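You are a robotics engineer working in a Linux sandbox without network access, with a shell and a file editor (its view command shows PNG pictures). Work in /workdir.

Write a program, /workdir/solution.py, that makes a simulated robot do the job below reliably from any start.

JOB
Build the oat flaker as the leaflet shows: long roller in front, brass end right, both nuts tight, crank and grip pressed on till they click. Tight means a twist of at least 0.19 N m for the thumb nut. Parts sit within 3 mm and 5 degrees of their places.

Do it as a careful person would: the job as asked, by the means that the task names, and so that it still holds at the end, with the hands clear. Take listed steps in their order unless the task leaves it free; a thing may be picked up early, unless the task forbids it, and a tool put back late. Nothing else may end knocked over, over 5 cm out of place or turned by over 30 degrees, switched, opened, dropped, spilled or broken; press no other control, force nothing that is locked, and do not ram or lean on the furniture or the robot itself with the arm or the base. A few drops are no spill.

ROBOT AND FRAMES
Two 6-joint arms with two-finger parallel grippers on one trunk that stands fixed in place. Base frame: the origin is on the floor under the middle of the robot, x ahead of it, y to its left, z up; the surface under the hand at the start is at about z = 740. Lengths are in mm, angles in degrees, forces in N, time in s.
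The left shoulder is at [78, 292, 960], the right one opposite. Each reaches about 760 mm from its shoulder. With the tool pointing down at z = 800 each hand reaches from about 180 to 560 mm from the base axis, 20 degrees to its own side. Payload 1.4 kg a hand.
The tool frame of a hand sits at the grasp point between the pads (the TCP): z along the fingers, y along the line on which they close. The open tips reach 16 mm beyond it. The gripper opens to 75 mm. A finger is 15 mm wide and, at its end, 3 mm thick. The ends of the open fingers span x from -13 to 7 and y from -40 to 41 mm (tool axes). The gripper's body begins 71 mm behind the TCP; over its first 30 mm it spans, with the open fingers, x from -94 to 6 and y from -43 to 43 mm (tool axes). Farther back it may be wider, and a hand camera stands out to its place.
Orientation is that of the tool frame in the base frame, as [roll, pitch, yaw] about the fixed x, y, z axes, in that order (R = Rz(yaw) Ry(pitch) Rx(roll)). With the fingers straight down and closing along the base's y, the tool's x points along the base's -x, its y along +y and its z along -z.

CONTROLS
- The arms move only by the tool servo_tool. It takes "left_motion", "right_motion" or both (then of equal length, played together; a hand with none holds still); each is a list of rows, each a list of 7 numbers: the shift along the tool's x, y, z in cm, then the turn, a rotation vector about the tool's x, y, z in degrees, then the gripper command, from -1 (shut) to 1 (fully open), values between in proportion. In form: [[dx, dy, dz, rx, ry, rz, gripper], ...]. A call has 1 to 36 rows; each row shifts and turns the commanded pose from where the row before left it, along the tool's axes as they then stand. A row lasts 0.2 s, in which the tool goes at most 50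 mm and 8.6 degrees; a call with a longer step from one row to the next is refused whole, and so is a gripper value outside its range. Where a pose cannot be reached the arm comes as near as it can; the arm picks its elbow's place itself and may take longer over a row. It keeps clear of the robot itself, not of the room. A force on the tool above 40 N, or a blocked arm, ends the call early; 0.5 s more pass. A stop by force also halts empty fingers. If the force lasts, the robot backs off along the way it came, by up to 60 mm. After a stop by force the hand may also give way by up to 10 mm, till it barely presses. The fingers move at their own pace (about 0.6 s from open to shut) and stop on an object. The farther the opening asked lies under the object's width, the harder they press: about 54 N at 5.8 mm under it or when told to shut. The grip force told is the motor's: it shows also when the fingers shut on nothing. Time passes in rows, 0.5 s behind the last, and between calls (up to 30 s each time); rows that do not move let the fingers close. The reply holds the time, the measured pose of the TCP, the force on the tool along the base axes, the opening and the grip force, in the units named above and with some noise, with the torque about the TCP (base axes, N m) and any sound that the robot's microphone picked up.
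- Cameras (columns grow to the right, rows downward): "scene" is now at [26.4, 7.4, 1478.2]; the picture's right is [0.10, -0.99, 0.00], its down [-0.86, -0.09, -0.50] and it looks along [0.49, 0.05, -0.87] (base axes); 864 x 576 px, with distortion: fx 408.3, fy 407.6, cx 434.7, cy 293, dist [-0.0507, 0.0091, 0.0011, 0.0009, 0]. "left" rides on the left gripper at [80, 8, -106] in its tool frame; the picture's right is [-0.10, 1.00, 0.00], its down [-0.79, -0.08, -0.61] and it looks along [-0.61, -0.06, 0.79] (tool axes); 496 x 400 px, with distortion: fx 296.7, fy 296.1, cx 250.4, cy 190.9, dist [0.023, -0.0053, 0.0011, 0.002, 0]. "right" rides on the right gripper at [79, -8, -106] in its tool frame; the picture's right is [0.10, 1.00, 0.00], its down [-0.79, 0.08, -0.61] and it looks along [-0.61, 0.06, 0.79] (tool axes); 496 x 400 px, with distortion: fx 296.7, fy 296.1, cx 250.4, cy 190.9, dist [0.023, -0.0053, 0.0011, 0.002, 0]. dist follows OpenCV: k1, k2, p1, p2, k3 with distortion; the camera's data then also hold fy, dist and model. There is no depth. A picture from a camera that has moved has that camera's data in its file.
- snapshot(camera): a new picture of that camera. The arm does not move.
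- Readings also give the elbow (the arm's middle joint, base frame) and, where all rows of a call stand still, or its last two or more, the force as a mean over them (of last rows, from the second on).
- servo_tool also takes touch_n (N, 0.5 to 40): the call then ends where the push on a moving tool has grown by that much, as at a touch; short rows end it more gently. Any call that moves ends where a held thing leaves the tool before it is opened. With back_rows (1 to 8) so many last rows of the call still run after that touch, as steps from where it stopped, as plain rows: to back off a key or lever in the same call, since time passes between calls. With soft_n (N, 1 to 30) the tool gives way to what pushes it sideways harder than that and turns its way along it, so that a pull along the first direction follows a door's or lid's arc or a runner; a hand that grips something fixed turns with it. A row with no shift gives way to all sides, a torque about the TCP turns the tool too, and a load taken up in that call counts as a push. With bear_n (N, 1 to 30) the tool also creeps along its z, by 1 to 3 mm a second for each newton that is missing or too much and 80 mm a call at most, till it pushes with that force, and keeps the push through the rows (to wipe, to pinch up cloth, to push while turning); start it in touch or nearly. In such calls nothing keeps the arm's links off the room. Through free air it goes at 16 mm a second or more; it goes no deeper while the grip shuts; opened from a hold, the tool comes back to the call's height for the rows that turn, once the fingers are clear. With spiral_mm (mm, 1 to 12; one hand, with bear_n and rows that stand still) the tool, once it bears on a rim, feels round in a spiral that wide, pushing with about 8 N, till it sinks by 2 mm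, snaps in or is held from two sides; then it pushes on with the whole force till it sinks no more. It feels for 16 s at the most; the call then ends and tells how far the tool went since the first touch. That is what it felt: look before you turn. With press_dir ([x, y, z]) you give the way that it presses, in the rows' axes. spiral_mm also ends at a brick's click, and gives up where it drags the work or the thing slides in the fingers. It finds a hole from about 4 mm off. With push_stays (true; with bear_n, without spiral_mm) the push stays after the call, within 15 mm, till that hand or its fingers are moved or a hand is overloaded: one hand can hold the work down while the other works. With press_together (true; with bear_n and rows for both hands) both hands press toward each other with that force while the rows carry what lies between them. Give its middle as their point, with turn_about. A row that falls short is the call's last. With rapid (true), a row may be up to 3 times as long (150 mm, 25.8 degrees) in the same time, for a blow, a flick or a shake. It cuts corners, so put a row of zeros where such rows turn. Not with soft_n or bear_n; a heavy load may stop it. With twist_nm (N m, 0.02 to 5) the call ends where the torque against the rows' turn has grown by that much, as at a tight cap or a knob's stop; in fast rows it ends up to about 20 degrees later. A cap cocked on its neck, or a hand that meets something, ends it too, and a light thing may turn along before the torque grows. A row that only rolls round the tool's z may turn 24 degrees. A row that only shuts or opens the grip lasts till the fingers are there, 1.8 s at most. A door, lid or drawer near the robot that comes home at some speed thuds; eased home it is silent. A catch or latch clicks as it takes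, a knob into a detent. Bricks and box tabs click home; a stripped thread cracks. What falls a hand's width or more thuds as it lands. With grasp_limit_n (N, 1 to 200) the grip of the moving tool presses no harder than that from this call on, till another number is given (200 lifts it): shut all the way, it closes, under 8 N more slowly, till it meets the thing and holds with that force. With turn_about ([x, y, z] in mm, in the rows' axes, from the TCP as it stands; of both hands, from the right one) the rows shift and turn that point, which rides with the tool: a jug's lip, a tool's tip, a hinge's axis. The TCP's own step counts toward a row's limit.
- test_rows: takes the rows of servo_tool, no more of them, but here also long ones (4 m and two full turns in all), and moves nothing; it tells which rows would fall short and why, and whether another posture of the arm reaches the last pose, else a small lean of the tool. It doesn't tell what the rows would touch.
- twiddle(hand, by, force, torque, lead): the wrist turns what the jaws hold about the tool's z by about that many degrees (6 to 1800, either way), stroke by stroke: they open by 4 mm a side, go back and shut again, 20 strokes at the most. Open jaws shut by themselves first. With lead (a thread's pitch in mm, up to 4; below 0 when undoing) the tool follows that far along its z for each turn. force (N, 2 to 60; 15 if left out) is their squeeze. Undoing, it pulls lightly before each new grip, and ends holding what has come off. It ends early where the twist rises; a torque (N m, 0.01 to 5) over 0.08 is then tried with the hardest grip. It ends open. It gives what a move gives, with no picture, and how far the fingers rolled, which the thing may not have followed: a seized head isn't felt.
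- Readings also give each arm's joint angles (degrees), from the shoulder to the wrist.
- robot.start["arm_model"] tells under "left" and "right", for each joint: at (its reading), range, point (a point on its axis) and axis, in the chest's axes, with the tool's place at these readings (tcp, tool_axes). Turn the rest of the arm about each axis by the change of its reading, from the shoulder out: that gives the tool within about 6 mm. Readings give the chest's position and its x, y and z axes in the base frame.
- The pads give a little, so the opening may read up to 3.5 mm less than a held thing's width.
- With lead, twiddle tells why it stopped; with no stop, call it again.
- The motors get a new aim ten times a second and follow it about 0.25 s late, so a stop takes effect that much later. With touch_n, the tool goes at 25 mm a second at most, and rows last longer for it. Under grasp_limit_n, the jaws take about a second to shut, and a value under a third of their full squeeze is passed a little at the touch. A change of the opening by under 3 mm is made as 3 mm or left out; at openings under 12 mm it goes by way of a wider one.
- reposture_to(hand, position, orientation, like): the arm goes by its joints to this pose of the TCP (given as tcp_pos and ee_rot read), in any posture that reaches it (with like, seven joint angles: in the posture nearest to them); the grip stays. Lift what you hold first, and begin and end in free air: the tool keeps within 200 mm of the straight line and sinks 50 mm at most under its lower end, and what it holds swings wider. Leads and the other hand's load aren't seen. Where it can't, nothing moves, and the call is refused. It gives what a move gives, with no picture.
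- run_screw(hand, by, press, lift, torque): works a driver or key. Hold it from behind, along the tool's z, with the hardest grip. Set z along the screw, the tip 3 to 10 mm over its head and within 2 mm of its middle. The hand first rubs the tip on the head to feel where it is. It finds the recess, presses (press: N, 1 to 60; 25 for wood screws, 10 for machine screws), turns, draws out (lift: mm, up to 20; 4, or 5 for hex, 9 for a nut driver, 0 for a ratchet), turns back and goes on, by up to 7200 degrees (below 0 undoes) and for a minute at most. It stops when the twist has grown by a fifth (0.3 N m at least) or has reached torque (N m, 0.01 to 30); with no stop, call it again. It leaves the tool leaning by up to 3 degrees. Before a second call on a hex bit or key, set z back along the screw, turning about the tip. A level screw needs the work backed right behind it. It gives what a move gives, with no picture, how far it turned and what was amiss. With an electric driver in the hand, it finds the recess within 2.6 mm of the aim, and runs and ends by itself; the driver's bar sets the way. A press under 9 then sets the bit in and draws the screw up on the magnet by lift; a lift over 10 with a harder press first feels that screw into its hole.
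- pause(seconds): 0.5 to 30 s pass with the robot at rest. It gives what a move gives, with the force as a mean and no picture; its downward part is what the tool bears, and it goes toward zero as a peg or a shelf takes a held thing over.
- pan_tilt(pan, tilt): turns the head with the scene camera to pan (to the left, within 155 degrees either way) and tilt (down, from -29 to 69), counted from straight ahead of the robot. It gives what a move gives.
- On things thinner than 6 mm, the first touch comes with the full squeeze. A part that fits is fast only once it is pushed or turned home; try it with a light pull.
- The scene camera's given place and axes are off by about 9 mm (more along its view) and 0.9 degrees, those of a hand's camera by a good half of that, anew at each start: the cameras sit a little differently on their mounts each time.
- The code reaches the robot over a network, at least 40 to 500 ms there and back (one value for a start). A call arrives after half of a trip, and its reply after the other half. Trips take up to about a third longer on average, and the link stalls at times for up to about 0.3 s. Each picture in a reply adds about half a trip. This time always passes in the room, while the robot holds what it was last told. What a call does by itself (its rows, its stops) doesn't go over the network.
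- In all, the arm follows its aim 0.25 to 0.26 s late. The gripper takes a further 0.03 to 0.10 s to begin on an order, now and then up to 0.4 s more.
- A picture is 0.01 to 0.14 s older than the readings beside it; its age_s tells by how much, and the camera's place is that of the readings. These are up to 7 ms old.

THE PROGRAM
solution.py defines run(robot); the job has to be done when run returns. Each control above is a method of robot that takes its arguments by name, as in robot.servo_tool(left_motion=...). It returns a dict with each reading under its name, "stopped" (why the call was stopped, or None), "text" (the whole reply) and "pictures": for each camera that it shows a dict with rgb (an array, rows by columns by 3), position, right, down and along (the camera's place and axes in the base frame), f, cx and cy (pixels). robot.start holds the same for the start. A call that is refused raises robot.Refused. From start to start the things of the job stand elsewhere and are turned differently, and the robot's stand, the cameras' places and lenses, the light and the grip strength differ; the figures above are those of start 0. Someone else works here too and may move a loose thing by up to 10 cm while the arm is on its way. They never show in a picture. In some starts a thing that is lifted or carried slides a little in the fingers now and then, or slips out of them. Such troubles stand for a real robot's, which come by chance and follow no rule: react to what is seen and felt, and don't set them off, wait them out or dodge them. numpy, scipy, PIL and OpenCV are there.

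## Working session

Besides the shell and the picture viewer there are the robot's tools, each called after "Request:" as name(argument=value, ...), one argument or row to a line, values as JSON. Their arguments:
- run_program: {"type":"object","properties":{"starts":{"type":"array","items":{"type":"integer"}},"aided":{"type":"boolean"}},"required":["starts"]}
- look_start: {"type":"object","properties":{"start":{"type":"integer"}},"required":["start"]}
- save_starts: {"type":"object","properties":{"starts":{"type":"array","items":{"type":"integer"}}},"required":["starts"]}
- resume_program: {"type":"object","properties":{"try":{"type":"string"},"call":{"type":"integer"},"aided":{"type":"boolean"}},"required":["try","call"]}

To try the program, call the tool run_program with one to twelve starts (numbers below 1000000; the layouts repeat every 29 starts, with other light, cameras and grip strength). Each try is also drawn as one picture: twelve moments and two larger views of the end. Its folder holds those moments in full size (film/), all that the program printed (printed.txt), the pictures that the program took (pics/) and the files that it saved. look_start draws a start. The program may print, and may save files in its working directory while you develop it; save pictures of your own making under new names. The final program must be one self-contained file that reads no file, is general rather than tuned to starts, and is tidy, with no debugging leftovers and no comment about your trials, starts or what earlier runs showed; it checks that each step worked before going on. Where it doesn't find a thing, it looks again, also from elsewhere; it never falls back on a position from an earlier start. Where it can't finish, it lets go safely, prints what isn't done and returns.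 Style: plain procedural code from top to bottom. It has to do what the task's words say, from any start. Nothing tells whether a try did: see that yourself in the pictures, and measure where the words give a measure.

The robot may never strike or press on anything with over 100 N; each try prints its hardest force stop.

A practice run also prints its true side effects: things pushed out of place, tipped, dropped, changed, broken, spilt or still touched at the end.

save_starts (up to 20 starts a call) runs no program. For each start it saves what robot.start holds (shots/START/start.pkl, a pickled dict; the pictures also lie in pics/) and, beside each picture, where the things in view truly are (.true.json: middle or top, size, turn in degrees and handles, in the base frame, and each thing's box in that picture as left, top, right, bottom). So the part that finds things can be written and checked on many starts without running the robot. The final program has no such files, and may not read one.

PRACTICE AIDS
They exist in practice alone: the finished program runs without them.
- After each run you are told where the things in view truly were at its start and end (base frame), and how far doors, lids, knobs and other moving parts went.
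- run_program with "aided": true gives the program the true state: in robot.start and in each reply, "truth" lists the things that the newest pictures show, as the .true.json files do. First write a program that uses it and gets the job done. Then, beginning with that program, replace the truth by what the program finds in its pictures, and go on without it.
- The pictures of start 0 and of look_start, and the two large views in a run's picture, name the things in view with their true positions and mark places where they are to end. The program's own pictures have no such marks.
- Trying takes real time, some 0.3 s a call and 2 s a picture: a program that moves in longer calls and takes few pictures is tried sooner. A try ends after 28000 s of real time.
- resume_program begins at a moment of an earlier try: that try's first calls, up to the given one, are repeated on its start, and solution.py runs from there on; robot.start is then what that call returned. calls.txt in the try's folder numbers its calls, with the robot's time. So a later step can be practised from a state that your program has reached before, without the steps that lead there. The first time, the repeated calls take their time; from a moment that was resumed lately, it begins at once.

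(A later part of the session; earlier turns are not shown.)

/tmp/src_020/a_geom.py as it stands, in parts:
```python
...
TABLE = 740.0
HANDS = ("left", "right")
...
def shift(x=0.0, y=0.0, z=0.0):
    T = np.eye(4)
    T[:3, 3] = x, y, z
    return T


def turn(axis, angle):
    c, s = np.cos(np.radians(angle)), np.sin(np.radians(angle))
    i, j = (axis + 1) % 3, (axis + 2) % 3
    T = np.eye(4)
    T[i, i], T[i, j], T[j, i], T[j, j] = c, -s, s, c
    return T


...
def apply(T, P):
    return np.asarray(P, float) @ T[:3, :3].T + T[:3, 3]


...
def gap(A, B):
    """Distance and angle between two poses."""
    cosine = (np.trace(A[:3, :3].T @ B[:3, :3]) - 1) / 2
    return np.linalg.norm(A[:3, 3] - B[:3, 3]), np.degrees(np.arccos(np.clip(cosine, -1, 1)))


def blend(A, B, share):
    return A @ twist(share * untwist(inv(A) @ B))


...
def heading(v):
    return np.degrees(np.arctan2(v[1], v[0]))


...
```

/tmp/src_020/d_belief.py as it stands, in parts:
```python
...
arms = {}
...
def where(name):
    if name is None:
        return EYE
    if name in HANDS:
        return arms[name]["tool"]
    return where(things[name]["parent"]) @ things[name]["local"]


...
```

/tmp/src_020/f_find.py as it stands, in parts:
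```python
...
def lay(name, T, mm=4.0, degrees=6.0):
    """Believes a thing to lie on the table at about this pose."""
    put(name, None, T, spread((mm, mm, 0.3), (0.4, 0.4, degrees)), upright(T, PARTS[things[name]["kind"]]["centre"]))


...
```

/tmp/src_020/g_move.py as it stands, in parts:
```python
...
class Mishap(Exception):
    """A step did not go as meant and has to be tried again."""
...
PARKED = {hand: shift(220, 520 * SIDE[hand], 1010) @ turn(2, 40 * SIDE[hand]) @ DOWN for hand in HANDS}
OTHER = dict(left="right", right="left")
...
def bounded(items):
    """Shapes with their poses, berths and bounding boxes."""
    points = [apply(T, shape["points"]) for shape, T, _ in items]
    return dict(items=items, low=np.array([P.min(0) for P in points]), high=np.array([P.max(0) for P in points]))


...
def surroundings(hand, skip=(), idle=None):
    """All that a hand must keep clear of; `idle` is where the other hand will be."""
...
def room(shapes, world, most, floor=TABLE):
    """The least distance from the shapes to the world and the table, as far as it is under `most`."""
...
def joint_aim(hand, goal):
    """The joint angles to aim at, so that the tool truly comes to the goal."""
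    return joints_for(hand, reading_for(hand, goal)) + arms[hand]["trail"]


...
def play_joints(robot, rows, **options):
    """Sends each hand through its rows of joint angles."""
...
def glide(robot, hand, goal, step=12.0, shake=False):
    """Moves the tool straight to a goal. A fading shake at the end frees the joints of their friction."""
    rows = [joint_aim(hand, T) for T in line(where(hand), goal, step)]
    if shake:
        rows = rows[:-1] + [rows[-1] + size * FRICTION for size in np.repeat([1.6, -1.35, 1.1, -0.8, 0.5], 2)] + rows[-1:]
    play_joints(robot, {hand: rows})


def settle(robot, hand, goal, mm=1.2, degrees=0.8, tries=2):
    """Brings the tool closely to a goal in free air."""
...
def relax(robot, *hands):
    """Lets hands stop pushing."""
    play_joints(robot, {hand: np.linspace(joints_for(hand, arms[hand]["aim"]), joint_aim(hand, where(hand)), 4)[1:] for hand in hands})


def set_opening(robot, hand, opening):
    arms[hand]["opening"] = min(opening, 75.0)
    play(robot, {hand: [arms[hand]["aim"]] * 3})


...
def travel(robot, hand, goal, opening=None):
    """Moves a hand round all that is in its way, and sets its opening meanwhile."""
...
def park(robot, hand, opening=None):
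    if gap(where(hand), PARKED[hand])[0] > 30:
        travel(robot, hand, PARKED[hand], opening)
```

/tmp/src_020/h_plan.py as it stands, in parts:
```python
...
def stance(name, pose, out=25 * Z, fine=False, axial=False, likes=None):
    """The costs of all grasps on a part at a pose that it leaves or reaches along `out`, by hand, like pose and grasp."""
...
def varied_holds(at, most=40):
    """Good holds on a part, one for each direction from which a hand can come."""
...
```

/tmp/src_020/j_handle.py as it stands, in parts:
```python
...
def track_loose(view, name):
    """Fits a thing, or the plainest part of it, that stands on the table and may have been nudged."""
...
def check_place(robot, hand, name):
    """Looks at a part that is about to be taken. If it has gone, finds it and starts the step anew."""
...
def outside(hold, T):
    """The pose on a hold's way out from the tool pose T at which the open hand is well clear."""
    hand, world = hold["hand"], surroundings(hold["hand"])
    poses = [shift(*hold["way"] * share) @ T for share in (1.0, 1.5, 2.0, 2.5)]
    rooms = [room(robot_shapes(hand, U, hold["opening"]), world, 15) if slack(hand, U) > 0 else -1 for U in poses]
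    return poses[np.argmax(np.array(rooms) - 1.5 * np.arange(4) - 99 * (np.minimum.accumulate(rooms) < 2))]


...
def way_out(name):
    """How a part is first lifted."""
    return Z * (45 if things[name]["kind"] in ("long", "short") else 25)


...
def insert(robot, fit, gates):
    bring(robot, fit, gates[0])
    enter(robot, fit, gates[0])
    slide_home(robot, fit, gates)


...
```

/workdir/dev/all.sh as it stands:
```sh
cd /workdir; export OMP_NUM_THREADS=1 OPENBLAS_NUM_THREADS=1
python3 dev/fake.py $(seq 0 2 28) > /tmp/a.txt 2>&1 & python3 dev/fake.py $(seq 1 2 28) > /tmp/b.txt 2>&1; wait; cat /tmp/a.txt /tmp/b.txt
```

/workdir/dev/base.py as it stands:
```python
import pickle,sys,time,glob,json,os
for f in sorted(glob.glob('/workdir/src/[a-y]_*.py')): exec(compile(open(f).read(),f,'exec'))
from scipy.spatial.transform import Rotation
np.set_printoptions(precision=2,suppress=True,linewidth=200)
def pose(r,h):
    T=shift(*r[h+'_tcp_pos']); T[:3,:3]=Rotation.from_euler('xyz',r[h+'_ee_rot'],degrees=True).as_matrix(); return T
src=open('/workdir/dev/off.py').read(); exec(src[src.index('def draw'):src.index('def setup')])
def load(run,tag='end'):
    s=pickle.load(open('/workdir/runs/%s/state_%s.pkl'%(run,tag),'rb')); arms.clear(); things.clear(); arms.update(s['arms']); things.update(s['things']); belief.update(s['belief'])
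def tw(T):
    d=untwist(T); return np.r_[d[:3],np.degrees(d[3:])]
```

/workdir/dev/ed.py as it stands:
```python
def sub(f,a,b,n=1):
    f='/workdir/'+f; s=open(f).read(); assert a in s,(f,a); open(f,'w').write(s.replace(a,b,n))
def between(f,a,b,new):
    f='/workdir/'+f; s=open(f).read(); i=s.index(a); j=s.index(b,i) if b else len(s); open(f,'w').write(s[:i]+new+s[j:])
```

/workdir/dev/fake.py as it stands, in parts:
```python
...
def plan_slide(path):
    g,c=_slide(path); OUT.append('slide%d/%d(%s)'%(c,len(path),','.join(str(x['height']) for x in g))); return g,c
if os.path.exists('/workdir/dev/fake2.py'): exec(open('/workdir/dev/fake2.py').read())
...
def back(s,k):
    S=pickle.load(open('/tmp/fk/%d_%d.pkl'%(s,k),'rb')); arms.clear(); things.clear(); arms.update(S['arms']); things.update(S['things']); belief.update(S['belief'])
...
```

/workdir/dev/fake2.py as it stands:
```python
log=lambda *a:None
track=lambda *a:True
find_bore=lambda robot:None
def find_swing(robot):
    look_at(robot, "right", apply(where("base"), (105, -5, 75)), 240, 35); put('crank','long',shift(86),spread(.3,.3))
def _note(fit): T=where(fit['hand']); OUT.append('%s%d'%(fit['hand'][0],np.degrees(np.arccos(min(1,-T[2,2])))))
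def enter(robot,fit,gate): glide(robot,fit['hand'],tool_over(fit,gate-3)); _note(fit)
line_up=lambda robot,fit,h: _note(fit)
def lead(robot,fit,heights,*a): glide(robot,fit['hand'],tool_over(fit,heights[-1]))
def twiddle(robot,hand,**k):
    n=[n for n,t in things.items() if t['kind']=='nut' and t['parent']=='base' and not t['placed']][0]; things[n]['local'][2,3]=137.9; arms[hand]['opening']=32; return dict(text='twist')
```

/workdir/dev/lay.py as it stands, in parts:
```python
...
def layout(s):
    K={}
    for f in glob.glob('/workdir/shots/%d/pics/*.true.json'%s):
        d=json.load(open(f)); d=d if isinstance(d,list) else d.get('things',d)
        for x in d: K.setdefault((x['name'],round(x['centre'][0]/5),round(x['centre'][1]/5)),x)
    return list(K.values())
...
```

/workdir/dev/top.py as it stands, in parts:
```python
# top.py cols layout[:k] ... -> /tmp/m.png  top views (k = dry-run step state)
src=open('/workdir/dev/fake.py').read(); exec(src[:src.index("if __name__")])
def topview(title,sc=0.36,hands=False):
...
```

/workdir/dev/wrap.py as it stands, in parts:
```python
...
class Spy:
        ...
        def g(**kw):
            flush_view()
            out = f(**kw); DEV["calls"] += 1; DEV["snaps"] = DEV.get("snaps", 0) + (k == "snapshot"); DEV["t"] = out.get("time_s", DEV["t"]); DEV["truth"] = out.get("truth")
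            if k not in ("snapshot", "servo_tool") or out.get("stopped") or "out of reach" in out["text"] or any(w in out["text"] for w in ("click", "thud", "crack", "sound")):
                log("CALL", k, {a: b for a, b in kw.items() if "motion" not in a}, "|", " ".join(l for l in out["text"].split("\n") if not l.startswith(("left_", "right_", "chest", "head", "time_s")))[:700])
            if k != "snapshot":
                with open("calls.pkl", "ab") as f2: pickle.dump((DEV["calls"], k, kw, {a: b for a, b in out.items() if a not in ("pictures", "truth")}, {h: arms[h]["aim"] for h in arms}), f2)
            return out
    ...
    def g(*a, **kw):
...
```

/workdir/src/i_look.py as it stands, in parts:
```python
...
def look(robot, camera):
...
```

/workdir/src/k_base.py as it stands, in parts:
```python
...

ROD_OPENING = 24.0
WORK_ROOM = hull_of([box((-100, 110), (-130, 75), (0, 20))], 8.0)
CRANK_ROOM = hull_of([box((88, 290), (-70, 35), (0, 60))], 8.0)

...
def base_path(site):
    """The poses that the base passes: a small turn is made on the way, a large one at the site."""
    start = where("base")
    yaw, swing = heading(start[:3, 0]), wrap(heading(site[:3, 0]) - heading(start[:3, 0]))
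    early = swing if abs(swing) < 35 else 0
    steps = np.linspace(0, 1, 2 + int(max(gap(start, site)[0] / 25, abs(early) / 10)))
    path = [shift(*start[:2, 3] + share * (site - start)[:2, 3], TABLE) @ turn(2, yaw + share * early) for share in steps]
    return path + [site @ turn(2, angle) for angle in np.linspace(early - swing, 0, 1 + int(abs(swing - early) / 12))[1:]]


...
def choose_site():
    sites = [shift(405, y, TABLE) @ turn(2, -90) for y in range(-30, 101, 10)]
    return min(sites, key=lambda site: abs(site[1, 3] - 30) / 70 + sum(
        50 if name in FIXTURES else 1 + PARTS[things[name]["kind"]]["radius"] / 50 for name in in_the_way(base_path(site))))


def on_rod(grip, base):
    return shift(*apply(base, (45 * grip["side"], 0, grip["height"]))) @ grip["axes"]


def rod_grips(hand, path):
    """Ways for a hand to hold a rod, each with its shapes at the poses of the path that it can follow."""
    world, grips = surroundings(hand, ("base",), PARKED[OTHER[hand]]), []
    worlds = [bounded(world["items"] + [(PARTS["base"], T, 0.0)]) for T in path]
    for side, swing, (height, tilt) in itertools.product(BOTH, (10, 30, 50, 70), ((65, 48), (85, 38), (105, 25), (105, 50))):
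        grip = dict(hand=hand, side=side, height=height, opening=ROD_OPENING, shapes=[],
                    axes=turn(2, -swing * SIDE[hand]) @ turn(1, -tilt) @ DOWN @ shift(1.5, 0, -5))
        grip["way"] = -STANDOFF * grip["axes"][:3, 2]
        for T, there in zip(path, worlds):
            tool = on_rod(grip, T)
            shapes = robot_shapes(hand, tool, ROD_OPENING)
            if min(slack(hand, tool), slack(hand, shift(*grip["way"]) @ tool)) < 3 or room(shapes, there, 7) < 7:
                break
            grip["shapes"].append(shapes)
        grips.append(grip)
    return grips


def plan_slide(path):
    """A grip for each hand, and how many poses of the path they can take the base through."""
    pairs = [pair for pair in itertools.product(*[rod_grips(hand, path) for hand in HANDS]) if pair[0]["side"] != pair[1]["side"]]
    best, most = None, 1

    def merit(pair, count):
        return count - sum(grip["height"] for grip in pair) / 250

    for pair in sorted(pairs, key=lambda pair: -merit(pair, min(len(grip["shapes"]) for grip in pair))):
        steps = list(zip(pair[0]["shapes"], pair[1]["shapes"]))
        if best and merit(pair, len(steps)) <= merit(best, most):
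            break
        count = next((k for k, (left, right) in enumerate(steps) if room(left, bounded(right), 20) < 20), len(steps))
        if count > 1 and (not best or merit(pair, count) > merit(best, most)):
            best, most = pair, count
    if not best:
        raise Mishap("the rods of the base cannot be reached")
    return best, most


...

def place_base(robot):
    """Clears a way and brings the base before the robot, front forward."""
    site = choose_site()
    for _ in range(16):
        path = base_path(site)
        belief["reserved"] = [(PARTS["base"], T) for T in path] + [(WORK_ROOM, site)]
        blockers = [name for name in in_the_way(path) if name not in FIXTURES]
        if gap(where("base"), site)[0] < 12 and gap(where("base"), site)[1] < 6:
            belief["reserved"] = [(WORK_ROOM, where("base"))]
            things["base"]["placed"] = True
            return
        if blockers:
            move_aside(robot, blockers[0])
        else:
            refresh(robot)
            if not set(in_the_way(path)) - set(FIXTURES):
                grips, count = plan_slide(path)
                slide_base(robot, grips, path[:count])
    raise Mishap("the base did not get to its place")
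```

View /tmp/m.png

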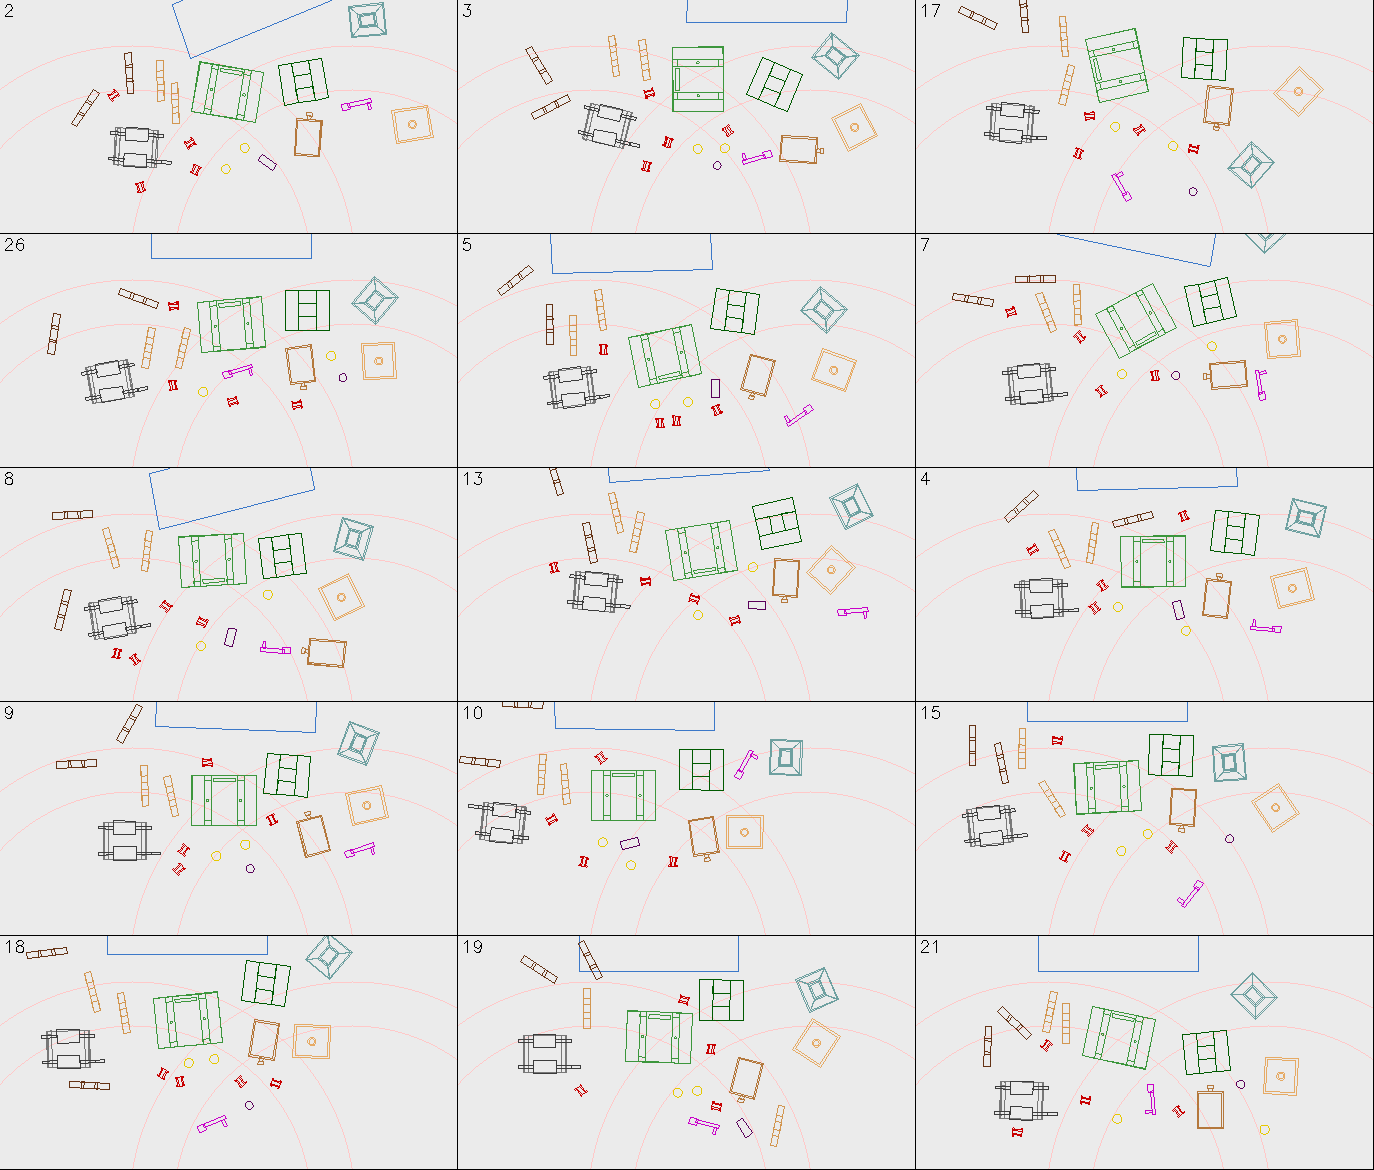

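```bash
cd /workdir && cat dev/lay.py | head -20; cat > /tmp/far.py <<'E'
import sys; sys.path.insert(0,'/workdir/dev'); from lay import layout
import numpy as np
for s in range(29):
    row=[]
    for x in layout(s):
        c=x['centre']; side=1 if c[1]>0 else -1; d=np.hypot(c[0]-60,abs(c[1])-300); hd=np.degrees(np.arctan2(c[1]-300*side,c[0]-60))
        n=x['name'].replace('flaker ','').replace('bearing keeper','keeper').replace('bronze ','')
        if n=='base': row.insert(0,'base(%d,%d,%d)'%(c[0],c[1],x['yaw']))
        elif d>585: row.append('%s %d(%d,%d) a%d'%(n,d,c[0],c[1],(x['yaw']-hd+90)%180-90))
    print(s,' | '.join(row))
E
python3 /tmp/far.py
```

```text
import json,glob,numpy as np
def layout(s):
    K={}
    for f in glob.glob('/workdir/shots/%d/pics/*.true.json'%s):
        d=json.load(open(f)); d=d if isinstance(d,list) else d.get('things',d)
        for x in d: K.setdefault((x['name'],round(x['centre'][0]/5),round(x['centre'][1]/5)),x)
    return list(K.values())
if __name__=='__main__':
  for s in range(29):
    L=layout(s); out=[]
    for x in L:
        c=x['centre']; sd=1 if c[1]>0 else -1; v=np.array([c[0]-60,c[1]-300*sd]); d=np.hypot(*v)
        rel=(x['yaw']-np.degrees(np.arctan2(v[1],v[0]))+90)%180-90
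        if x['name']=='flaker base': b='base(%d,%d,%d)'%(c[0],c[1],x['yaw'])
        elif d>545: out.append('%s %d/%d'%(x['name'].split()[-1][:4],d,rel))
    print(s,len(L),b,' | '.join(sorted(out)))
0 base(518,130,-93) | keeper 608(621,536) a6
1 base(527,81,-92) | keeper 663(710,431) a-53
2 base(560,26,-101)
3 base(568,21,1)
4 base(525,0,-90) | keeper 620(678,357) a37 | bearing 626(648,-84) a0 | keeper 630(641,54) a36 | hopper 590(639,-417) a87
5 base(445,99,102) | keeper 615(641,503) a19
6 base(527,138,-89) | bearing 624(642,73) a81 | deck 626(631,-43) a62 | hopper 648(701,-201) a-57
7 base(545,57,119) | keeper 594(654,329) a0 | hopper 730(790,-289) a42
8 base(542,84,94) | keeper 619(658,463) a-12
9 base(525,50,-90) | keeper 671(731,307) a59 | bearing 604(630,99) a79 | hopper 621(681,-314) a-19
10 base(525,200,-90) | keeper 625(615,588) a-34 | keeper 732(772,472) a-16 | deck 606(594,-12) a61
11 base(465,74,-101)
12 base(539,134,-85) | keeper 640(671,491) a-1
13 base(563,-9,-80) | cheek 607(663,224) a-69 | keeper 712(766,393) a-81 | hopper 638(687,-418) a36
14 base(522,93,-77) | hopper 641(696,-220) a-4
15 base(559,139,-87) | bearing 626(686,276) a88 | cheek 608(664,372) a82 | keeper 646(672,507) a71 | deck 643(646,-34) a63
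16 base(564,18,-94) | keeper 606(655,420) a15
17 base(613,113,12) | cheek 633(692,258) a-82 | keeper 701(758,366) a88 | keeper 708(742,492) a-40 | deck 597(631,-125) a69
18 base(561,149,-84) | cheek 589(639,409) a-85 | keeper 723(745,534) a-11 | deck 646(662,-63) a60 | hopper 680(737,-235) a-45
19 base(515,113,-92) | keeper 665(725,301) a-63 | keeper 655(700,440) a-45 | bearing 612(617,45) a-82 | deck 606(616,-57) a65 | hopper 585(645,-318) a24
20 base(528,51,-92) | keeper 588(588,559) a48
21 base(514,108,-102)
22 base(569,122,-88) | hopper 714(769,-212) a-23
23 base(569,48,-93) | keeper 600(640,454) a62 | hopper 721(769,-167) a-75
24 base(475,100,-90) | keeper 617(669,402) a75
25 base(565,113,-74) | keeper 591(609,519) a-61
26 base(544,30,-85)
27 base(459,164,-98)
28 base(525,150,-90) | bearing 586(644,245) a45 | keeper 736(782,445) a54 | hopper 653(712,-250) a-45
```

```bash
cd /workdir && export OMP_NUM_THREADS=1 OPENBLAS_NUM_THREADS=1; (N=1 python3 dev/fake.py 5 7 2 26 & N=1 python3 dev/fake.py 8 13 3 17; wait) | cut -c1-250; python3 dev/top.py 3 5:99 7:99 8:99 13:99 2:99 26:99 3:99 17:99
```

```text
8 17s/0 ~grip ~nut  ~nut  ~bear slide12/21(65,105) slide3/11(105,65) slide2/10(105,65) slide2/10(105,65) slide2/10(105,65) slide2/10(105,65) slide2/10(105,65) slide2/10(105,65) slide2/10(105,65) slide2/10(105,65) slide2/10(105,65) slide2/10(105,65) 
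   FAIL 0 base: the base did not get to its place
5 17s/0 ~grip ~nut  ~nut  ~bear ~bear slide10/19(65,105) slide3/11(105,65) slide2/10(105,65) slide2/10(105,65) slide2/10(105,65) slide2/10(105,65) slide2/10(105,65) slide2/10(105,65) slide2/10(105,65) slide2/10(105,65) slide2/10(105,65) 
   FAIL 0 base: the base did not get to its place
7 17s/0 ~grip ~nut  ~bear ~bear slide11/20(65,105) slide3/11(105,65) slide2/10(105,65) slide2/10(105,65) slide2/10(105,65) slide2/10(105,65) slide2/10(105,65) slide2/10(105,65) slide2/10(105,65) slide2/10(105,65) slide2/10(105,65) slide2/10(105,65) 
   FAIL 0 base: the base did not get to its place
13 18s/0 ~nut  ~bear ~bear slide13/22(65,105) slide3/11(105,65) slide2/10(105,65) slide2/10(105,65) slide2/10(105,65) slide2/10(105,65) slide2/10(105,65) slide2/10(105,65) slide2/10(105,65) slide2/10(105,65) slide2/10(105,65) slide2/10(105,65) slide2
   FAIL 0 base: the base did not get to its place
2 4s/0 ~grip ~nut  ~nut  
   FAIL 0 base: the rods of the base cannot be reached
3 5s/0 ~grip ~nut  ~nut  ~bear ~bear ~bear 
   FAIL 0 base: the rods of the base cannot be reached
26 3s/0 ~cran ~nut  ~bear 
   FAIL 0 base: the rods of the base cannot be reached
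17 3s/0 ~cran ~nut  ~nut  ~bear 
   FAIL 0 base: the rods of the base cannot be reached
```

View /tmp/m.png

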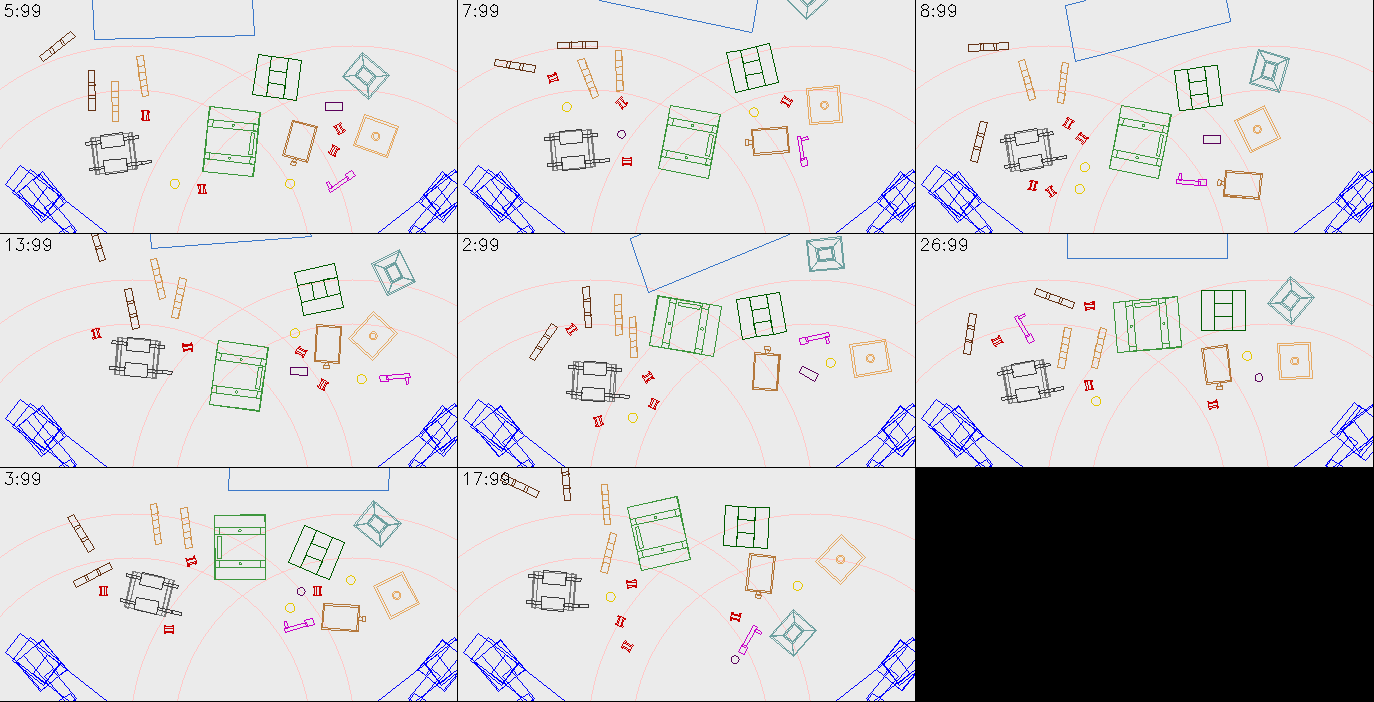

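```bash
cd /workdir && cat dev/ed.py && cp -r src /tmp/src_ctx7 && python3 - <<'E'
exec(open('/workdir/dev/ed.py').read())
f='src/k_base.py'; s=open(f).read()
s=s.replace('''    steps = np.linspace(0, 1, 2 + int(max(gap(start, site)[0] / 25, abs(early) / 10)))
''','''    steps = np.linspace(0, 1, 1 + int(max(gap(start, site)[0] / 25 + 0.55, abs(early) / 10 + 0.5)))
''')
s=s.replace('''def rod_grips(hand, path):''','''def rod_grips(hand, path, skip):''').replace('''surroundings(hand, ("base",), PARKED[OTHER[hand]]), []''','''surroundings(hand, skip, PARKED[OTHER[hand]]), []''')
s=s.replace('''(10, 30, 50, 70), ((65, 48), (85, 38), (105, 25), (105, 50))):''','''range(10, 100, 20), ROD_HOLDS):''')
s=s.replace('''ROD_OPENING = 24.0
''','''ROD_OPENING = 24.0
ROD_HOLDS = ((65, 48), (85, 38), (85, 62), (105, 25), (105, 50), (105, 68))
''')
s=s.replace('''def plan_slide(path):''','''def plan_slide(path, skip=()):''').replace("rod_grips(hand, path) for","rod_grips(hand, path, (\"base\", *skip)) for")
open(f,'w').write(s)
E
export OMP_NUM_THREADS=1 OPENBLAS_NUM_THREADS=1; sed -i 's/^def plan_slide(path):/def plan_slide(path,*a):/; s/g,c=_slide(path);/g,c=_slide(path,*a);/; s/str(x\[.height.\]) for x in g/"%d@%d"%(x["height"],np.degrees(np.arccos(-x["axes"][2,2]))) for x in g/' dev/fake.py; (N=1 python3 dev/fake.py 5 7 2 26 & N=1 python3 dev/fake.py 8 13 3 17; wait) | cut -c1-250
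```

```text
def sub(f,a,b,n=1):
    f='/workdir/'+f; s=open(f).read(); assert a in s,(f,a); open(f,'w').write(s.replace(a,b,n))
def between(f,a,b,new):
    f='/workdir/'+f; s=open(f).read(); i=s.index(a); j=s.index(b,i) if b else len(s); open(f,'w').write(s[:i]+new+s[j:])
8 8s/8 ~grip ~nut  ~nut  ~bear slide16/21(85@62,65@48) slide6/6(65@48,85@62)
5 9s/9 ~grip ~nut  ~nut  ~bear ~bear slide13/18(85@62,105@50) slide6/6(65@48,65@48)
13 6s/6 ~nut  ~bear ~bear slide17/22(85@62,105@50) slide6/6(65@48,65@48)
7 7s/7 ~grip ~nut  ~bear ~bear slide13/19(85@62,105@50) slide7/7(65@48,85@62)
2 4s/4 ~grip ~nut  ~nut  slide7/7(65@48,65@48)
3 7s/7 ~grip ~nut  ~nut  ~bear ~bear ~bear slide15/15(85@62,65@48)
26 3s/3 ~cran ~nut  ~bear slide7/7(65@48,65@48)
17 5s/0 ~cran ~nut  ~nut  ~bear 
   FAIL 0 base: the rods of the base cannot be reached
```

```bash
cd /workdir && export OMP_NUM_THREADS=1 OPENBLAS_NUM_THREADS=1; cat > /tmp/t.py <<'E'
src=open('/workdir/dev/fake.py').read(); exec(src[:src.index("if __name__")])
back(17,99); site=choose_site(); path=base_path(site); print(site[:3,3], where('base')[:3,3], heading(where('base')[:3,0]))
for skip in (('base',),('base','cheek 1','cheek 2','box','deck')):
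  for h in HANDS:
    print(skip,h,[(g['side'],g['height'],round(float(np.degrees(np.arccos(-g['axes'][2,2])))),round(float(heading(g['axes'][:3,2]))),len(g['shapes'])) for g in rod_grips(h,path,skip) if len(g['shapes'])>1])
E
python3 /tmp/t.py
```

```text
[405.  50. 740.] [613. 113. 740.] 12.0
('base',) left [(-1, 65, 48, -10, 18), (-1, 85, 38, -10, 18), (-1, 85, 62, -10, 18), (-1, 105, 25, -10, 18), (-1, 105, 50, -10, 18), (-1, 105, 68, -10, 18), (-1, 65, 48, -30, 18), (-1, 85, 38, -30, 18), (-1, 85, 62, -30, 10), (-1, 105, 25, -30, 18), (-1, 105, 50, -30, 18), (-1, 105, 68, -30, 8), (-1, 65, 48, -50, 18), (-1, 85, 38, -50, 18), (-1, 85, 62, -50, 10), (-1, 105, 25, -50, 18), (-1, 105, 50, -50, 18), (-1, 105, 68, -50, 9), (-1, 105, 25, -70, 18), (1, 85, 38, -10, 13), (1, 65, 48, -30, 10), (1, 85, 38, -30, 10), (1, 85, 62, -30, 10), (1, 105, 50, -30, 10), (1, 105, 68, -30, 10)]
('base',) right [(-1, 65, 48, 10, 18), (-1, 85, 62, 10, 18), (-1, 105, 50, 10, 18), (-1, 105, 68, 10, 18), (-1, 65, 48, 30, 18), (-1, 85, 62, 30, 18), (-1, 105, 50, 30, 18), (-1, 105, 68, 30, 18), (-1, 65, 48, 50, 17), (-1, 85, 62, 50, 8), (-1, 105, 50, 50, 17), (-1, 105, 68, 50, 9), (-1, 65, 48, 70, 16), (-1, 85, 62, 70, 16), (-1, 105, 50, 70, 16), (-1, 105, 68, 70, 16), (-1, 85, 62, 90, 14), (-1, 105, 68, 90, 14)]
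('base', 'cheek 1', 'cheek 2', 'box', 'deck') left [(-1, 65, 48, -10, 18), (-1, 85, 38, -10, 18), (-1, 85, 62, -10, 18), (-1, 105, 25, -10, 18), (-1, 105, 50, -10, 18), (-1, 105, 68, -10, 18), (-1, 65, 48, -30, 18), (-1, 85, 38, -30, 18), (-1, 85, 62, -30, 10), (-1, 105, 25, -30, 18), (-1, 105, 50, -30, 18), (-1, 105, 68, -30, 8), (-1, 65, 48, -50, 18), (-1, 85, 38, -50, 18), (-1, 85, 62, -50, 10), (-1, 105, 25, -50, 18), (-1, 105, 50, -50, 18), (-1, 105, 68, -50, 9), (-1, 65, 48, -70, 18), (-1, 85, 38, -70, 18), (-1, 85, 62, -70, 18), (-1, 105, 25, -70, 18), (-1, 105, 50, -70, 18), (-1, 105, 68, -70, 18), (-1, 65, 48, -90, 18), (-1, 85, 38, -90, 18), (-1, 85, 62, -90, 18), (-1, 105, 50, -90, 18), (-1, 105, 68, -90, 18), (1, 85, 38, -10, 13), (1, 65, 48, -30, 10), (1, 85, 38, -30, 10), (1, 85, 62, -30, 10), (1, 105, 50, -30, 10), (1, 105, 68, -30, 10), (1, 65, 48, -50, 11), (1, 85, 62, -50, 11), (1, 105, 50, -50, 11), (1, 105, 68, -50, 11), (1, 85, 62, -70, 13), (1, 105, 68, -70, 13)]
('base', 'cheek 1', 'cheek 2', 'box', 'deck') right [(-1, 65, 48, 10, 18), (-1, 85, 62, 10, 18), (-1, 105, 50, 10, 18), (-1, 105, 68, 10, 18), (-1, 65, 48, 30, 18), (-1, 85, 62, 30, 18), (-1, 105, 50, 30, 18), (-1, 105, 68, 30, 18), (-1, 65, 48, 50, 17), (-1, 85, 62, 50, 8), (-1, 105, 50, 50, 17), (-1, 105, 68, 50, 9), (-1, 65, 48, 70, 16), (-1, 85, 62, 70, 16), (-1, 105, 50, 70, 16), (-1, 105, 68, 70, 16), (-1, 85, 62, 90, 14), (-1, 105, 68, 90, 14)]
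```

```bash
cd /workdir && export OMP_NUM_THREADS=1 OPENBLAS_NUM_THREADS=1; cat > /tmp/t.py <<'E'
import pickle,numpy as np
np.set_printoptions(precision=0,suppress=True,linewidth=200)
def recs(f):
    out=[]
    with open(f,'rb') as h:
        while True:
            try: out.append(pickle.load(h))
            except Exception: return out
for s,c,h in ((0,467,'right'),(12,433,'left'),(20,509,'left'),(22,44,'left'),(22,336,'left')):
    R=recs('/workdir/runs/020_start%d/calls.pkl'%s); i=[k for k,r in enumerate(R) if r[0]==c][0]
    print(s,[ (r[0],round(r[3]['time_s']),tuple(int(v) for v in r[3][h+'_tcp_pos']),r[3][h+'_grip_width']) for r in R[i-3:i+1]])
E
python3 /tmp/t.py; for a in "0 467 480" "12 433 470" "22 44 56" "22 336 350"; do set -- $a; echo "## $1"; awk -v a=$2 -v b=$3 '$1+0>=a && $1+0<=b' runs/020_start$1/log.txt | grep "search\|MISHAP\|take\|move_aside\|set_down" | cut -c1-110 | head -9; done
```

```text
0 [(463, 1071, (544, -106, 761), 35.8), (464, 1073, (532, -112, 768), 35.8), (465, 1074, (546, -105, 789), 37.2), (467, 1075, (552, -103, 801), 0.0)]
12 [(428, 1073, (671, 485, 754), 19.5), (429, 1075, (669, 484, 774), 19.5), (431, 1079, (563, 384, 786), 19.5), (433, 1082, (560, 387, 768), 0.0)]
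20 [(505, 1199, (336, 211, 761), 41.0), (506, 1200, (336, 211, 761), 23.6), (507, 1202, (334, 211, 785), 23.6), (509, 1204, (323, 211, 841), 0.0)]
22 [(41, 115, (334, 103, 758), 41.1), (42, 118, (336, 102, 760), 41.1), (43, 120, (336, 102, 760), 23.9), (44, 121, (337, 102, 783), 0.0)]
22 [(332, 789, (344, 351, 756), 40.8), (333, 791, (344, 351, 756), 25.0), (334, 792, (341, 350, 777), 25.0), (336, 796, (339, 255, 884), 0.0)]
## 0
 467  1075 MISHAP stopped in row 1 (right hand): the held thing left the tool; the commanded pose is now the m
 470  1082  search deck [547. -77. 784.] 135 -> q0.92 c0.86 m0.91  
 470  1082  take deck [right g353 open52 cost0.6 way[-22.  -1.  39.]] [ 0.  0. 25.]
## 12
 433  1082 MISHAP stopped in row 7 (left hand): the held thing left the tool; the commanded pose is now the me
 437  1089  search keeper 1 [559. 397. 762.] 135 -> q0.84 c0.84 m0.84  
 437  1089  move_aside keeper 1 ([left g111 open34 cost2.1 way[-23.  -0.  39.]],[left g231 open34 cost2.1 way[
 437  1089 MISHAP the keeper 1 cannot be reached
 438  1089  move_aside keeper 1 ([left g111 open34 cost2.1 way[-23.  -0.  39.]],[left g231 open34 cost2.1 way[
 438  1089 MISHAP the keeper 1 cannot be reached
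 439  1089  take deck [right g1193 open53 cost0.8 way[  1. -22.  39.]] [ 0.  0. 25.]
 461  1153 MISHAP the deck does not sit in its place
 464  1161  take deck [left g471 open52 cost0.3 way[-22.  -5.  39.]] [ 0.  0. 25.]
## 22
  44   121 MISHAP stopped in row 5 (left hand): the held thing left the tool; the commanded pose is now the me
  47   127  search nut 2 [352.  96. 771.] 135 -> q0.76 c0.77 m0.76  
  47   127 move_aside nut 2
  47   127  take nut 2 [left g2 open40 cost0.3 way[ 0.  0. 45.]] [ 0.  0. 25.]
## 22
 336   796 MISHAP stopped in row 9 (left hand): the held thing left the tool; the commanded pose is now the me
 339   800  search bearing 4 [358. 251. 881.] 135 -> q0.58 c0.91 m0.58  
 339   800  take bearing 3 [left g116 open41 cost0.2 way[-8. -9. 43.]] [ 0.  0. 25.]
```

```bash
cd /workdir && cat > /tmp/e.py <<'E'
exec(open('/workdir/dev/ed.py').read())
f='src/k_base.py'
sub(f,'def rod_grips(hand, path, skip):','def rod_grips(hand, path):')
sub(f,'surroundings(hand, skip, PARKED[OTHER[hand]]), []','surroundings(hand, ("base",), PARKED[OTHER[hand]]), []')
between(f,'def plan_slide(','def place_base(','''def plan_slide(path):
    """Grips on the rods, and how many poses of the path they can take the base through. One hand alone only draws it a little nearer."""
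    lefts, rights = (rod_grips(hand, path) for hand in HANDS)
    pairs = [(left, right) for left in lefts for right in rights if left["side"] != right["side"]]
    best, most = None, 1

    def merit(grips, count):
        return count - sum(grip["height"] for grip in grips) / 250

    for pair in sorted(pairs, key=lambda pair: -merit(pair, min(len(grip["shapes"]) for grip in pair))):
        steps = list(zip(pair[0]["shapes"], pair[1]["shapes"]))
        if best and merit(pair, len(steps)) <= merit(best, most):
            break
        count = next((k for k, (left, right) in enumerate(steps) if room(left, bounded(right), 20) < 20), len(steps))
        if count > 1 and (not best or merit(pair, count) > merit(best, most)):
            best, most = pair, count
    if best:
        return best, most
    singles = [grip for grip in lefts + rights if len(grip["shapes"]) > 3 and gap(path[0], path[3])[0] > 40]
    if not singles:
        raise Mishap("the rods of the base cannot be reached")
    way = (path[3] - path[0])[:3, 3]
    return [min(singles, key=lambda grip: grip["height"] + (grip["axes"][:3, 2] - grip["side"] * path[0][:3, 0]) @ way)], 4


def slide_base(robot, grips, path):
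    """Takes hold of the rods and slides the base along the path; it is too heavy to lift."""
    hands = [grip["hand"] for grip in grips]
    for hand, grip in zip(hands, grips):
        travel(robot, hand, outside(grip, on_rod(grip, where("base"))), ROD_OPENING)
        arms[hand]["hold"] = grip
        check_place(robot, hand, "base")
        settle(robot, hand, shift(*grip["way"]) @ on_rod(grip, where("base")), tries=1)
        settle(robot, hand, on_rod(grip, where("base")), 3.0, 3.0)
        set_opening(robot, hand, 0)
        if not 3 < arms[hand]["width"] < 8:
            raise Mishap("the fingers missed a rod")
    try:
        rows = {hand: [joint_aim(hand, on_rod(grip, blend(A, B, share))) for A, B in zip(path, path[1:]) for share in (0.25, 0.5, 0.75, 1)]
                for hand, grip in zip(hands, grips)}
        play_joints(robot, rows)
        behind = {hand: rows[hand][-1] - joint_aim(hand, where(hand)) for hand in hands}
        play_joints(robot, {hand: [rows[hand][-1] + share * behind[hand] for share in np.linspace(0.15, 1, 7)] for hand in hands})
        relax(robot, *hands)
    finally:
        rods = {grip["side"]: apply(where(grip["hand"]), (-1.5, 0, 5)) for grip in grips}
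        across = rods[1] - rods[-1] if len(rods) > 1 else 90 * where("base")[:3, 0]
        middle = np.mean([rod - side * across / 2 for side, rod in rods.items()], axis=0)
        lay("base", shift(*middle[:2], TABLE) @ turn(2, heading(across)), 3.0, 3.0)
        for hand, grip in zip(hands, grips):
            arms[hand]["exit"] = outside(grip, where(hand))
    for hand in hands[::-1]:
        set_opening(robot, hand, ROD_OPENING)
        glide(robot, hand, arms[hand]["exit"], 10)
        track_loose(look(robot, hand), "base")
        park(robot, hand)


''')
E
python3 /tmp/e.py; export OMP_NUM_THREADS=1 OPENBLAS_NUM_THREADS=1; time bash dev/all.sh | cut -c1-260 | sed 's/slide/S/g'
```

```text
0 26s/6 ~nut  ~bear ~bear S5/5(65@48,65@48) l29 l29 l0 r29 l15 l15 l21 l60 l15 *keep l30 r30 l0 l0 ~box ~grip l30 r45 r59 r45 *box r29
2 17s/4 ~grip ~nut  ~nut  S7/7(65@48,65@48) l29 l44 l30 r30 l15 l29 l21 l59 l45 l45 r30 l0 r0 ~box ~grip r15 r29 r60 r30 *box r0
4 8s/4 ~grip ~nut  ~nut  S6/6(65@48,65@48) l29 l44 l29 l29 l29 *bear 
   FAIL 6 bearing: the bearing 4 cannot be reached
6 21s/4 ~grip ~nut  ~bear ~bear S6/6(65@48,65@48) l29 l44 l15 r29 l15 l44 l21 l60 l15 l15 r30 l0 *nut  l0 ~box ~grip r0 r44 r60 r45 *box r29
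8 22s/9 ~grip ~nut  ~nut  ~bear S16/21(85@62,65@48) S6/6(65@48,85@62) l29 l44 l15 l15 l15 l15 l21 l60 l15 *keep l30 r30 l0 l0 ~lid ~grip r15 r29 r59 r44 r0
10 1s/0 ~deck 
   FAIL 0 base: the deck cannot be reached
12 24s/7 ~grip ~nut  ~nut  ~bear ~bear ~bear S6/6(65@48,65@48) l29 l29 l15 l14 l15 r29 l21 l60 l30 *keep l30 r29 l0 *nut  l0 ~box *cran r15 r44 r74 r44 r0
14 15s/3 ~cran ~bear ~bear S6/6(65@48,65@48) l29 l29 l15 r29 l0 l29 l21 l60 l15 l45 r30 l0 r0 ~box ~grip r15 r44 r59 r45 *box r29
16 17s/4 ~hopp ~bear ~bear ~bear S7/7(65@48,65@48) l29 l44 l14 l30 r30 l15 l21 l60 l15 *keep l45 r29 *nut  l0 r0 ~box l30 r41 l30 r45 r0
18 14s/4 ~nut  ~nut  ~bear ~bear ~bear S8/8(65@48,65@48) l29 l44 l15 l30 l15 r30 l21 l60 l15 *keep l30 *deck 
   FAIL 11 deck: the deck cannot be reached
20 20s/5 ~box ~grip ~nut  ~nut  ~bear S6/6(65@48,65@48) l29 l29 l0 r14 l29 l15 l21 l60 l45 *keep l45 r30 l0 r0 ~box ~lid r15 l44 r59 r45 *box l0
22 25s/5 ~grip ~nut  ~bear S8/8(65@48,65@48) l29 l29 l14 r29 l15 l15 l21 l60 l30 l45 r29 l0 *nut  l0 ~box ~grip *cran r15 r33 r59 r45 *box r29
24 16s/2 ~nut  ~bear S5/5(65@48,65@48) l29 l29 l15 l29 l29 r0 l21 l60 l15 l44 r29 l0 r0 ~box ~grip r0 r45 r30 r29 l0
26 14s/3 ~cran ~nut  ~bear S7/7(65@48,65@48) l29 l29 l15 r14 l29 l29 l21 l60 l45 l45 r29 l0 r0 ~box ~grip l29 r45 r59 r30 r0
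28 17s/4 ~nut  ~nut  S7/7(65@48,65@48) l29 l44 l15 l44 l15 l30 l21 l60 r44 *keep l30 r29 l0 l0 ~box ~lid *cran l29 r44 r59 r44 l29
1 28s/6 ~grip ~nut  ~bear ~bear S7/7(65@48,65@48) l29 l44 l15 l29 l15 l30 l21 l60 l45 l45 r29 l0 *nut  l0 ~box ~lid r29 *grip r44 r30 r45 *box r29
3 24s/7 ~grip ~nut  ~nut  ~bear ~bear ~bear S15/15(85@62,65@48) l44 l44 l14 r15 l15 l30 l21 l59 l15 l45 r29 *nut  l0 r0 ~box r15 r45 r30 r29 *box r29
5 23s/9 ~grip ~nut  ~nut  ~bear ~bear S13/18(85@62,105@50) S6/6(65@48,65@48) l29 l29 r30 r15 l15 r29 l21 l60 l30 *keep l30 r30 l0 r0 ~box r0 r29 r30 r29 *box r29
7 25s/8 ~grip ~nut  ~bear ~bear S13/19(85@62,105@50) S7/7(65@48,85@62) l29 l44 l14 r29 l29 l29 l21 l60 l45 *keep l45 r30 l0 r0 ~box r15 r44 *hopp 
   FAIL 16 hopper: the hopper cannot be reached
9 28s/6 ~deck ~grip ~nut  ~nut  ~bear S6/6(65@48,65@48) l29 l44 l15 r15 r30 l44 l21 l59 l45 *keep l45 r30 l0 *nut  r0 ~box r15 *grip r44 r59 r30 *box r0
11 30s/10 S3/3(65@48,65@48) l29 l44 l14 l29 l14 l14 l21 l60 l30 l45 r29 *nut  l0 r0 ~box *cran r15 *grip r33 r30 r44 *box l0
13 23s/6 ~nut  ~bear ~bear S17/22(85@62,105@50) S6/6(65@48,65@48) l44 l44 l29 r29 r30 l15 l21 l60 l45 l44 r29 *nut  l0 r0 ~box ~grip r15 *grip r21 r59 r44 r0
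15 1s/0 ~deck 
   FAIL 0 base: the deck cannot be reached
17 19s/9 ~cran ~nut  ~nut  ~bear S4/18(65@48) S8/15(105@25,85@62) S8/8(85@62,65@48) l29 l44 l14 l30 l15 l15 l21 l59 l45 *keep l45 r30 l0 r0 ~box ~hopp l30 r46 r30 r44 r0
19 11s/0 ~deck ~nut  ~nut  ~bear 
   FAIL 0 base: the bearing 4 cannot be reached
21 7s/2 ~cran ~bear S6/6(65@48,65@48) l29 l44 l14 r14 l30 *bear 
   FAIL 6 bearing: the bearing 2 cannot be reached
23 18s/5 ~grip ~nut  ~bear ~bear S8/8(65@48,65@48) l29 l44 l29 l30 l15 l29 l21 l60 l15 l45 r29 *nut  l0 r0 ~box ~grip *cran r15 r45 r60 r30 r29
25 19s/4 ~nut  ~bear S8/8(65@48,65@48) l29 l29 l14 r29 l15 l15 l21 l60 l15 l45 r30 l0 *nut  l0 ~box *cran r15 l44 r30 r44 *box r29
27 9s/4 ~deck ~grip ~bear S6/6(65@48,65@48) l29 l29 l14 l15 l15 *bear 
   FAIL 6 bearing: the bearing 1 cannot be reached
real	4m26.998s
user	8m35.160s
sys	0m1.358s
```

```bash
cd /workdir; export OMP_NUM_THREADS=1 OPENBLAS_NUM_THREADS=1; python3 dev/top.py 3 4:99 10:99 15:99 18:99 19:99 21:99 27:99 7:99; cat > /tmp/t.py <<'E'
src=open('/workdir/dev/fake.py').read(); exec(src[:src.index("if __name__")])
for s,n in ((4,'bearing 4'),(10,'deck'),(15,'deck'),(18,'deck'),(19,'bearing 4'),(21,'bearing 2'),(27,'bearing 1'),(7,'hopper')):
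    back(s,99); at=stance(n,where(n),way_out(n))
    print(s,n,where(n)[:3,3],round(heading(where(n)[:3,0])),'finite',np.isfinite(at['cost']).sum((1,2)),'holds',len(varied_holds(at)))
E
python3 /tmp/t.py
```

```text
4 bearing 4 [660.6  -69.01 740.09] 21 finite [0 8] holds 2
10 deck [606.32  -2.31 739.85] 90 finite [13 13] holds 3
15 deck [646. -34. 740.] -92 finite [2 4] holds 1
18 deck [662. -63. 740.] -98 finite [0 3] holds 0
19 bearing 4 [617.  45. 740.] -107 finite [28  0] holds 0
21 bearing 2 [256. 385. 740.] 86 finite [164   0] holds 14
27 bearing 1 [588. 100. 740.] -78 finite [48  8] holds 4
7 hopper [ 801.55 -287.64  740.04] 43 finite [0 2] holds 0
```

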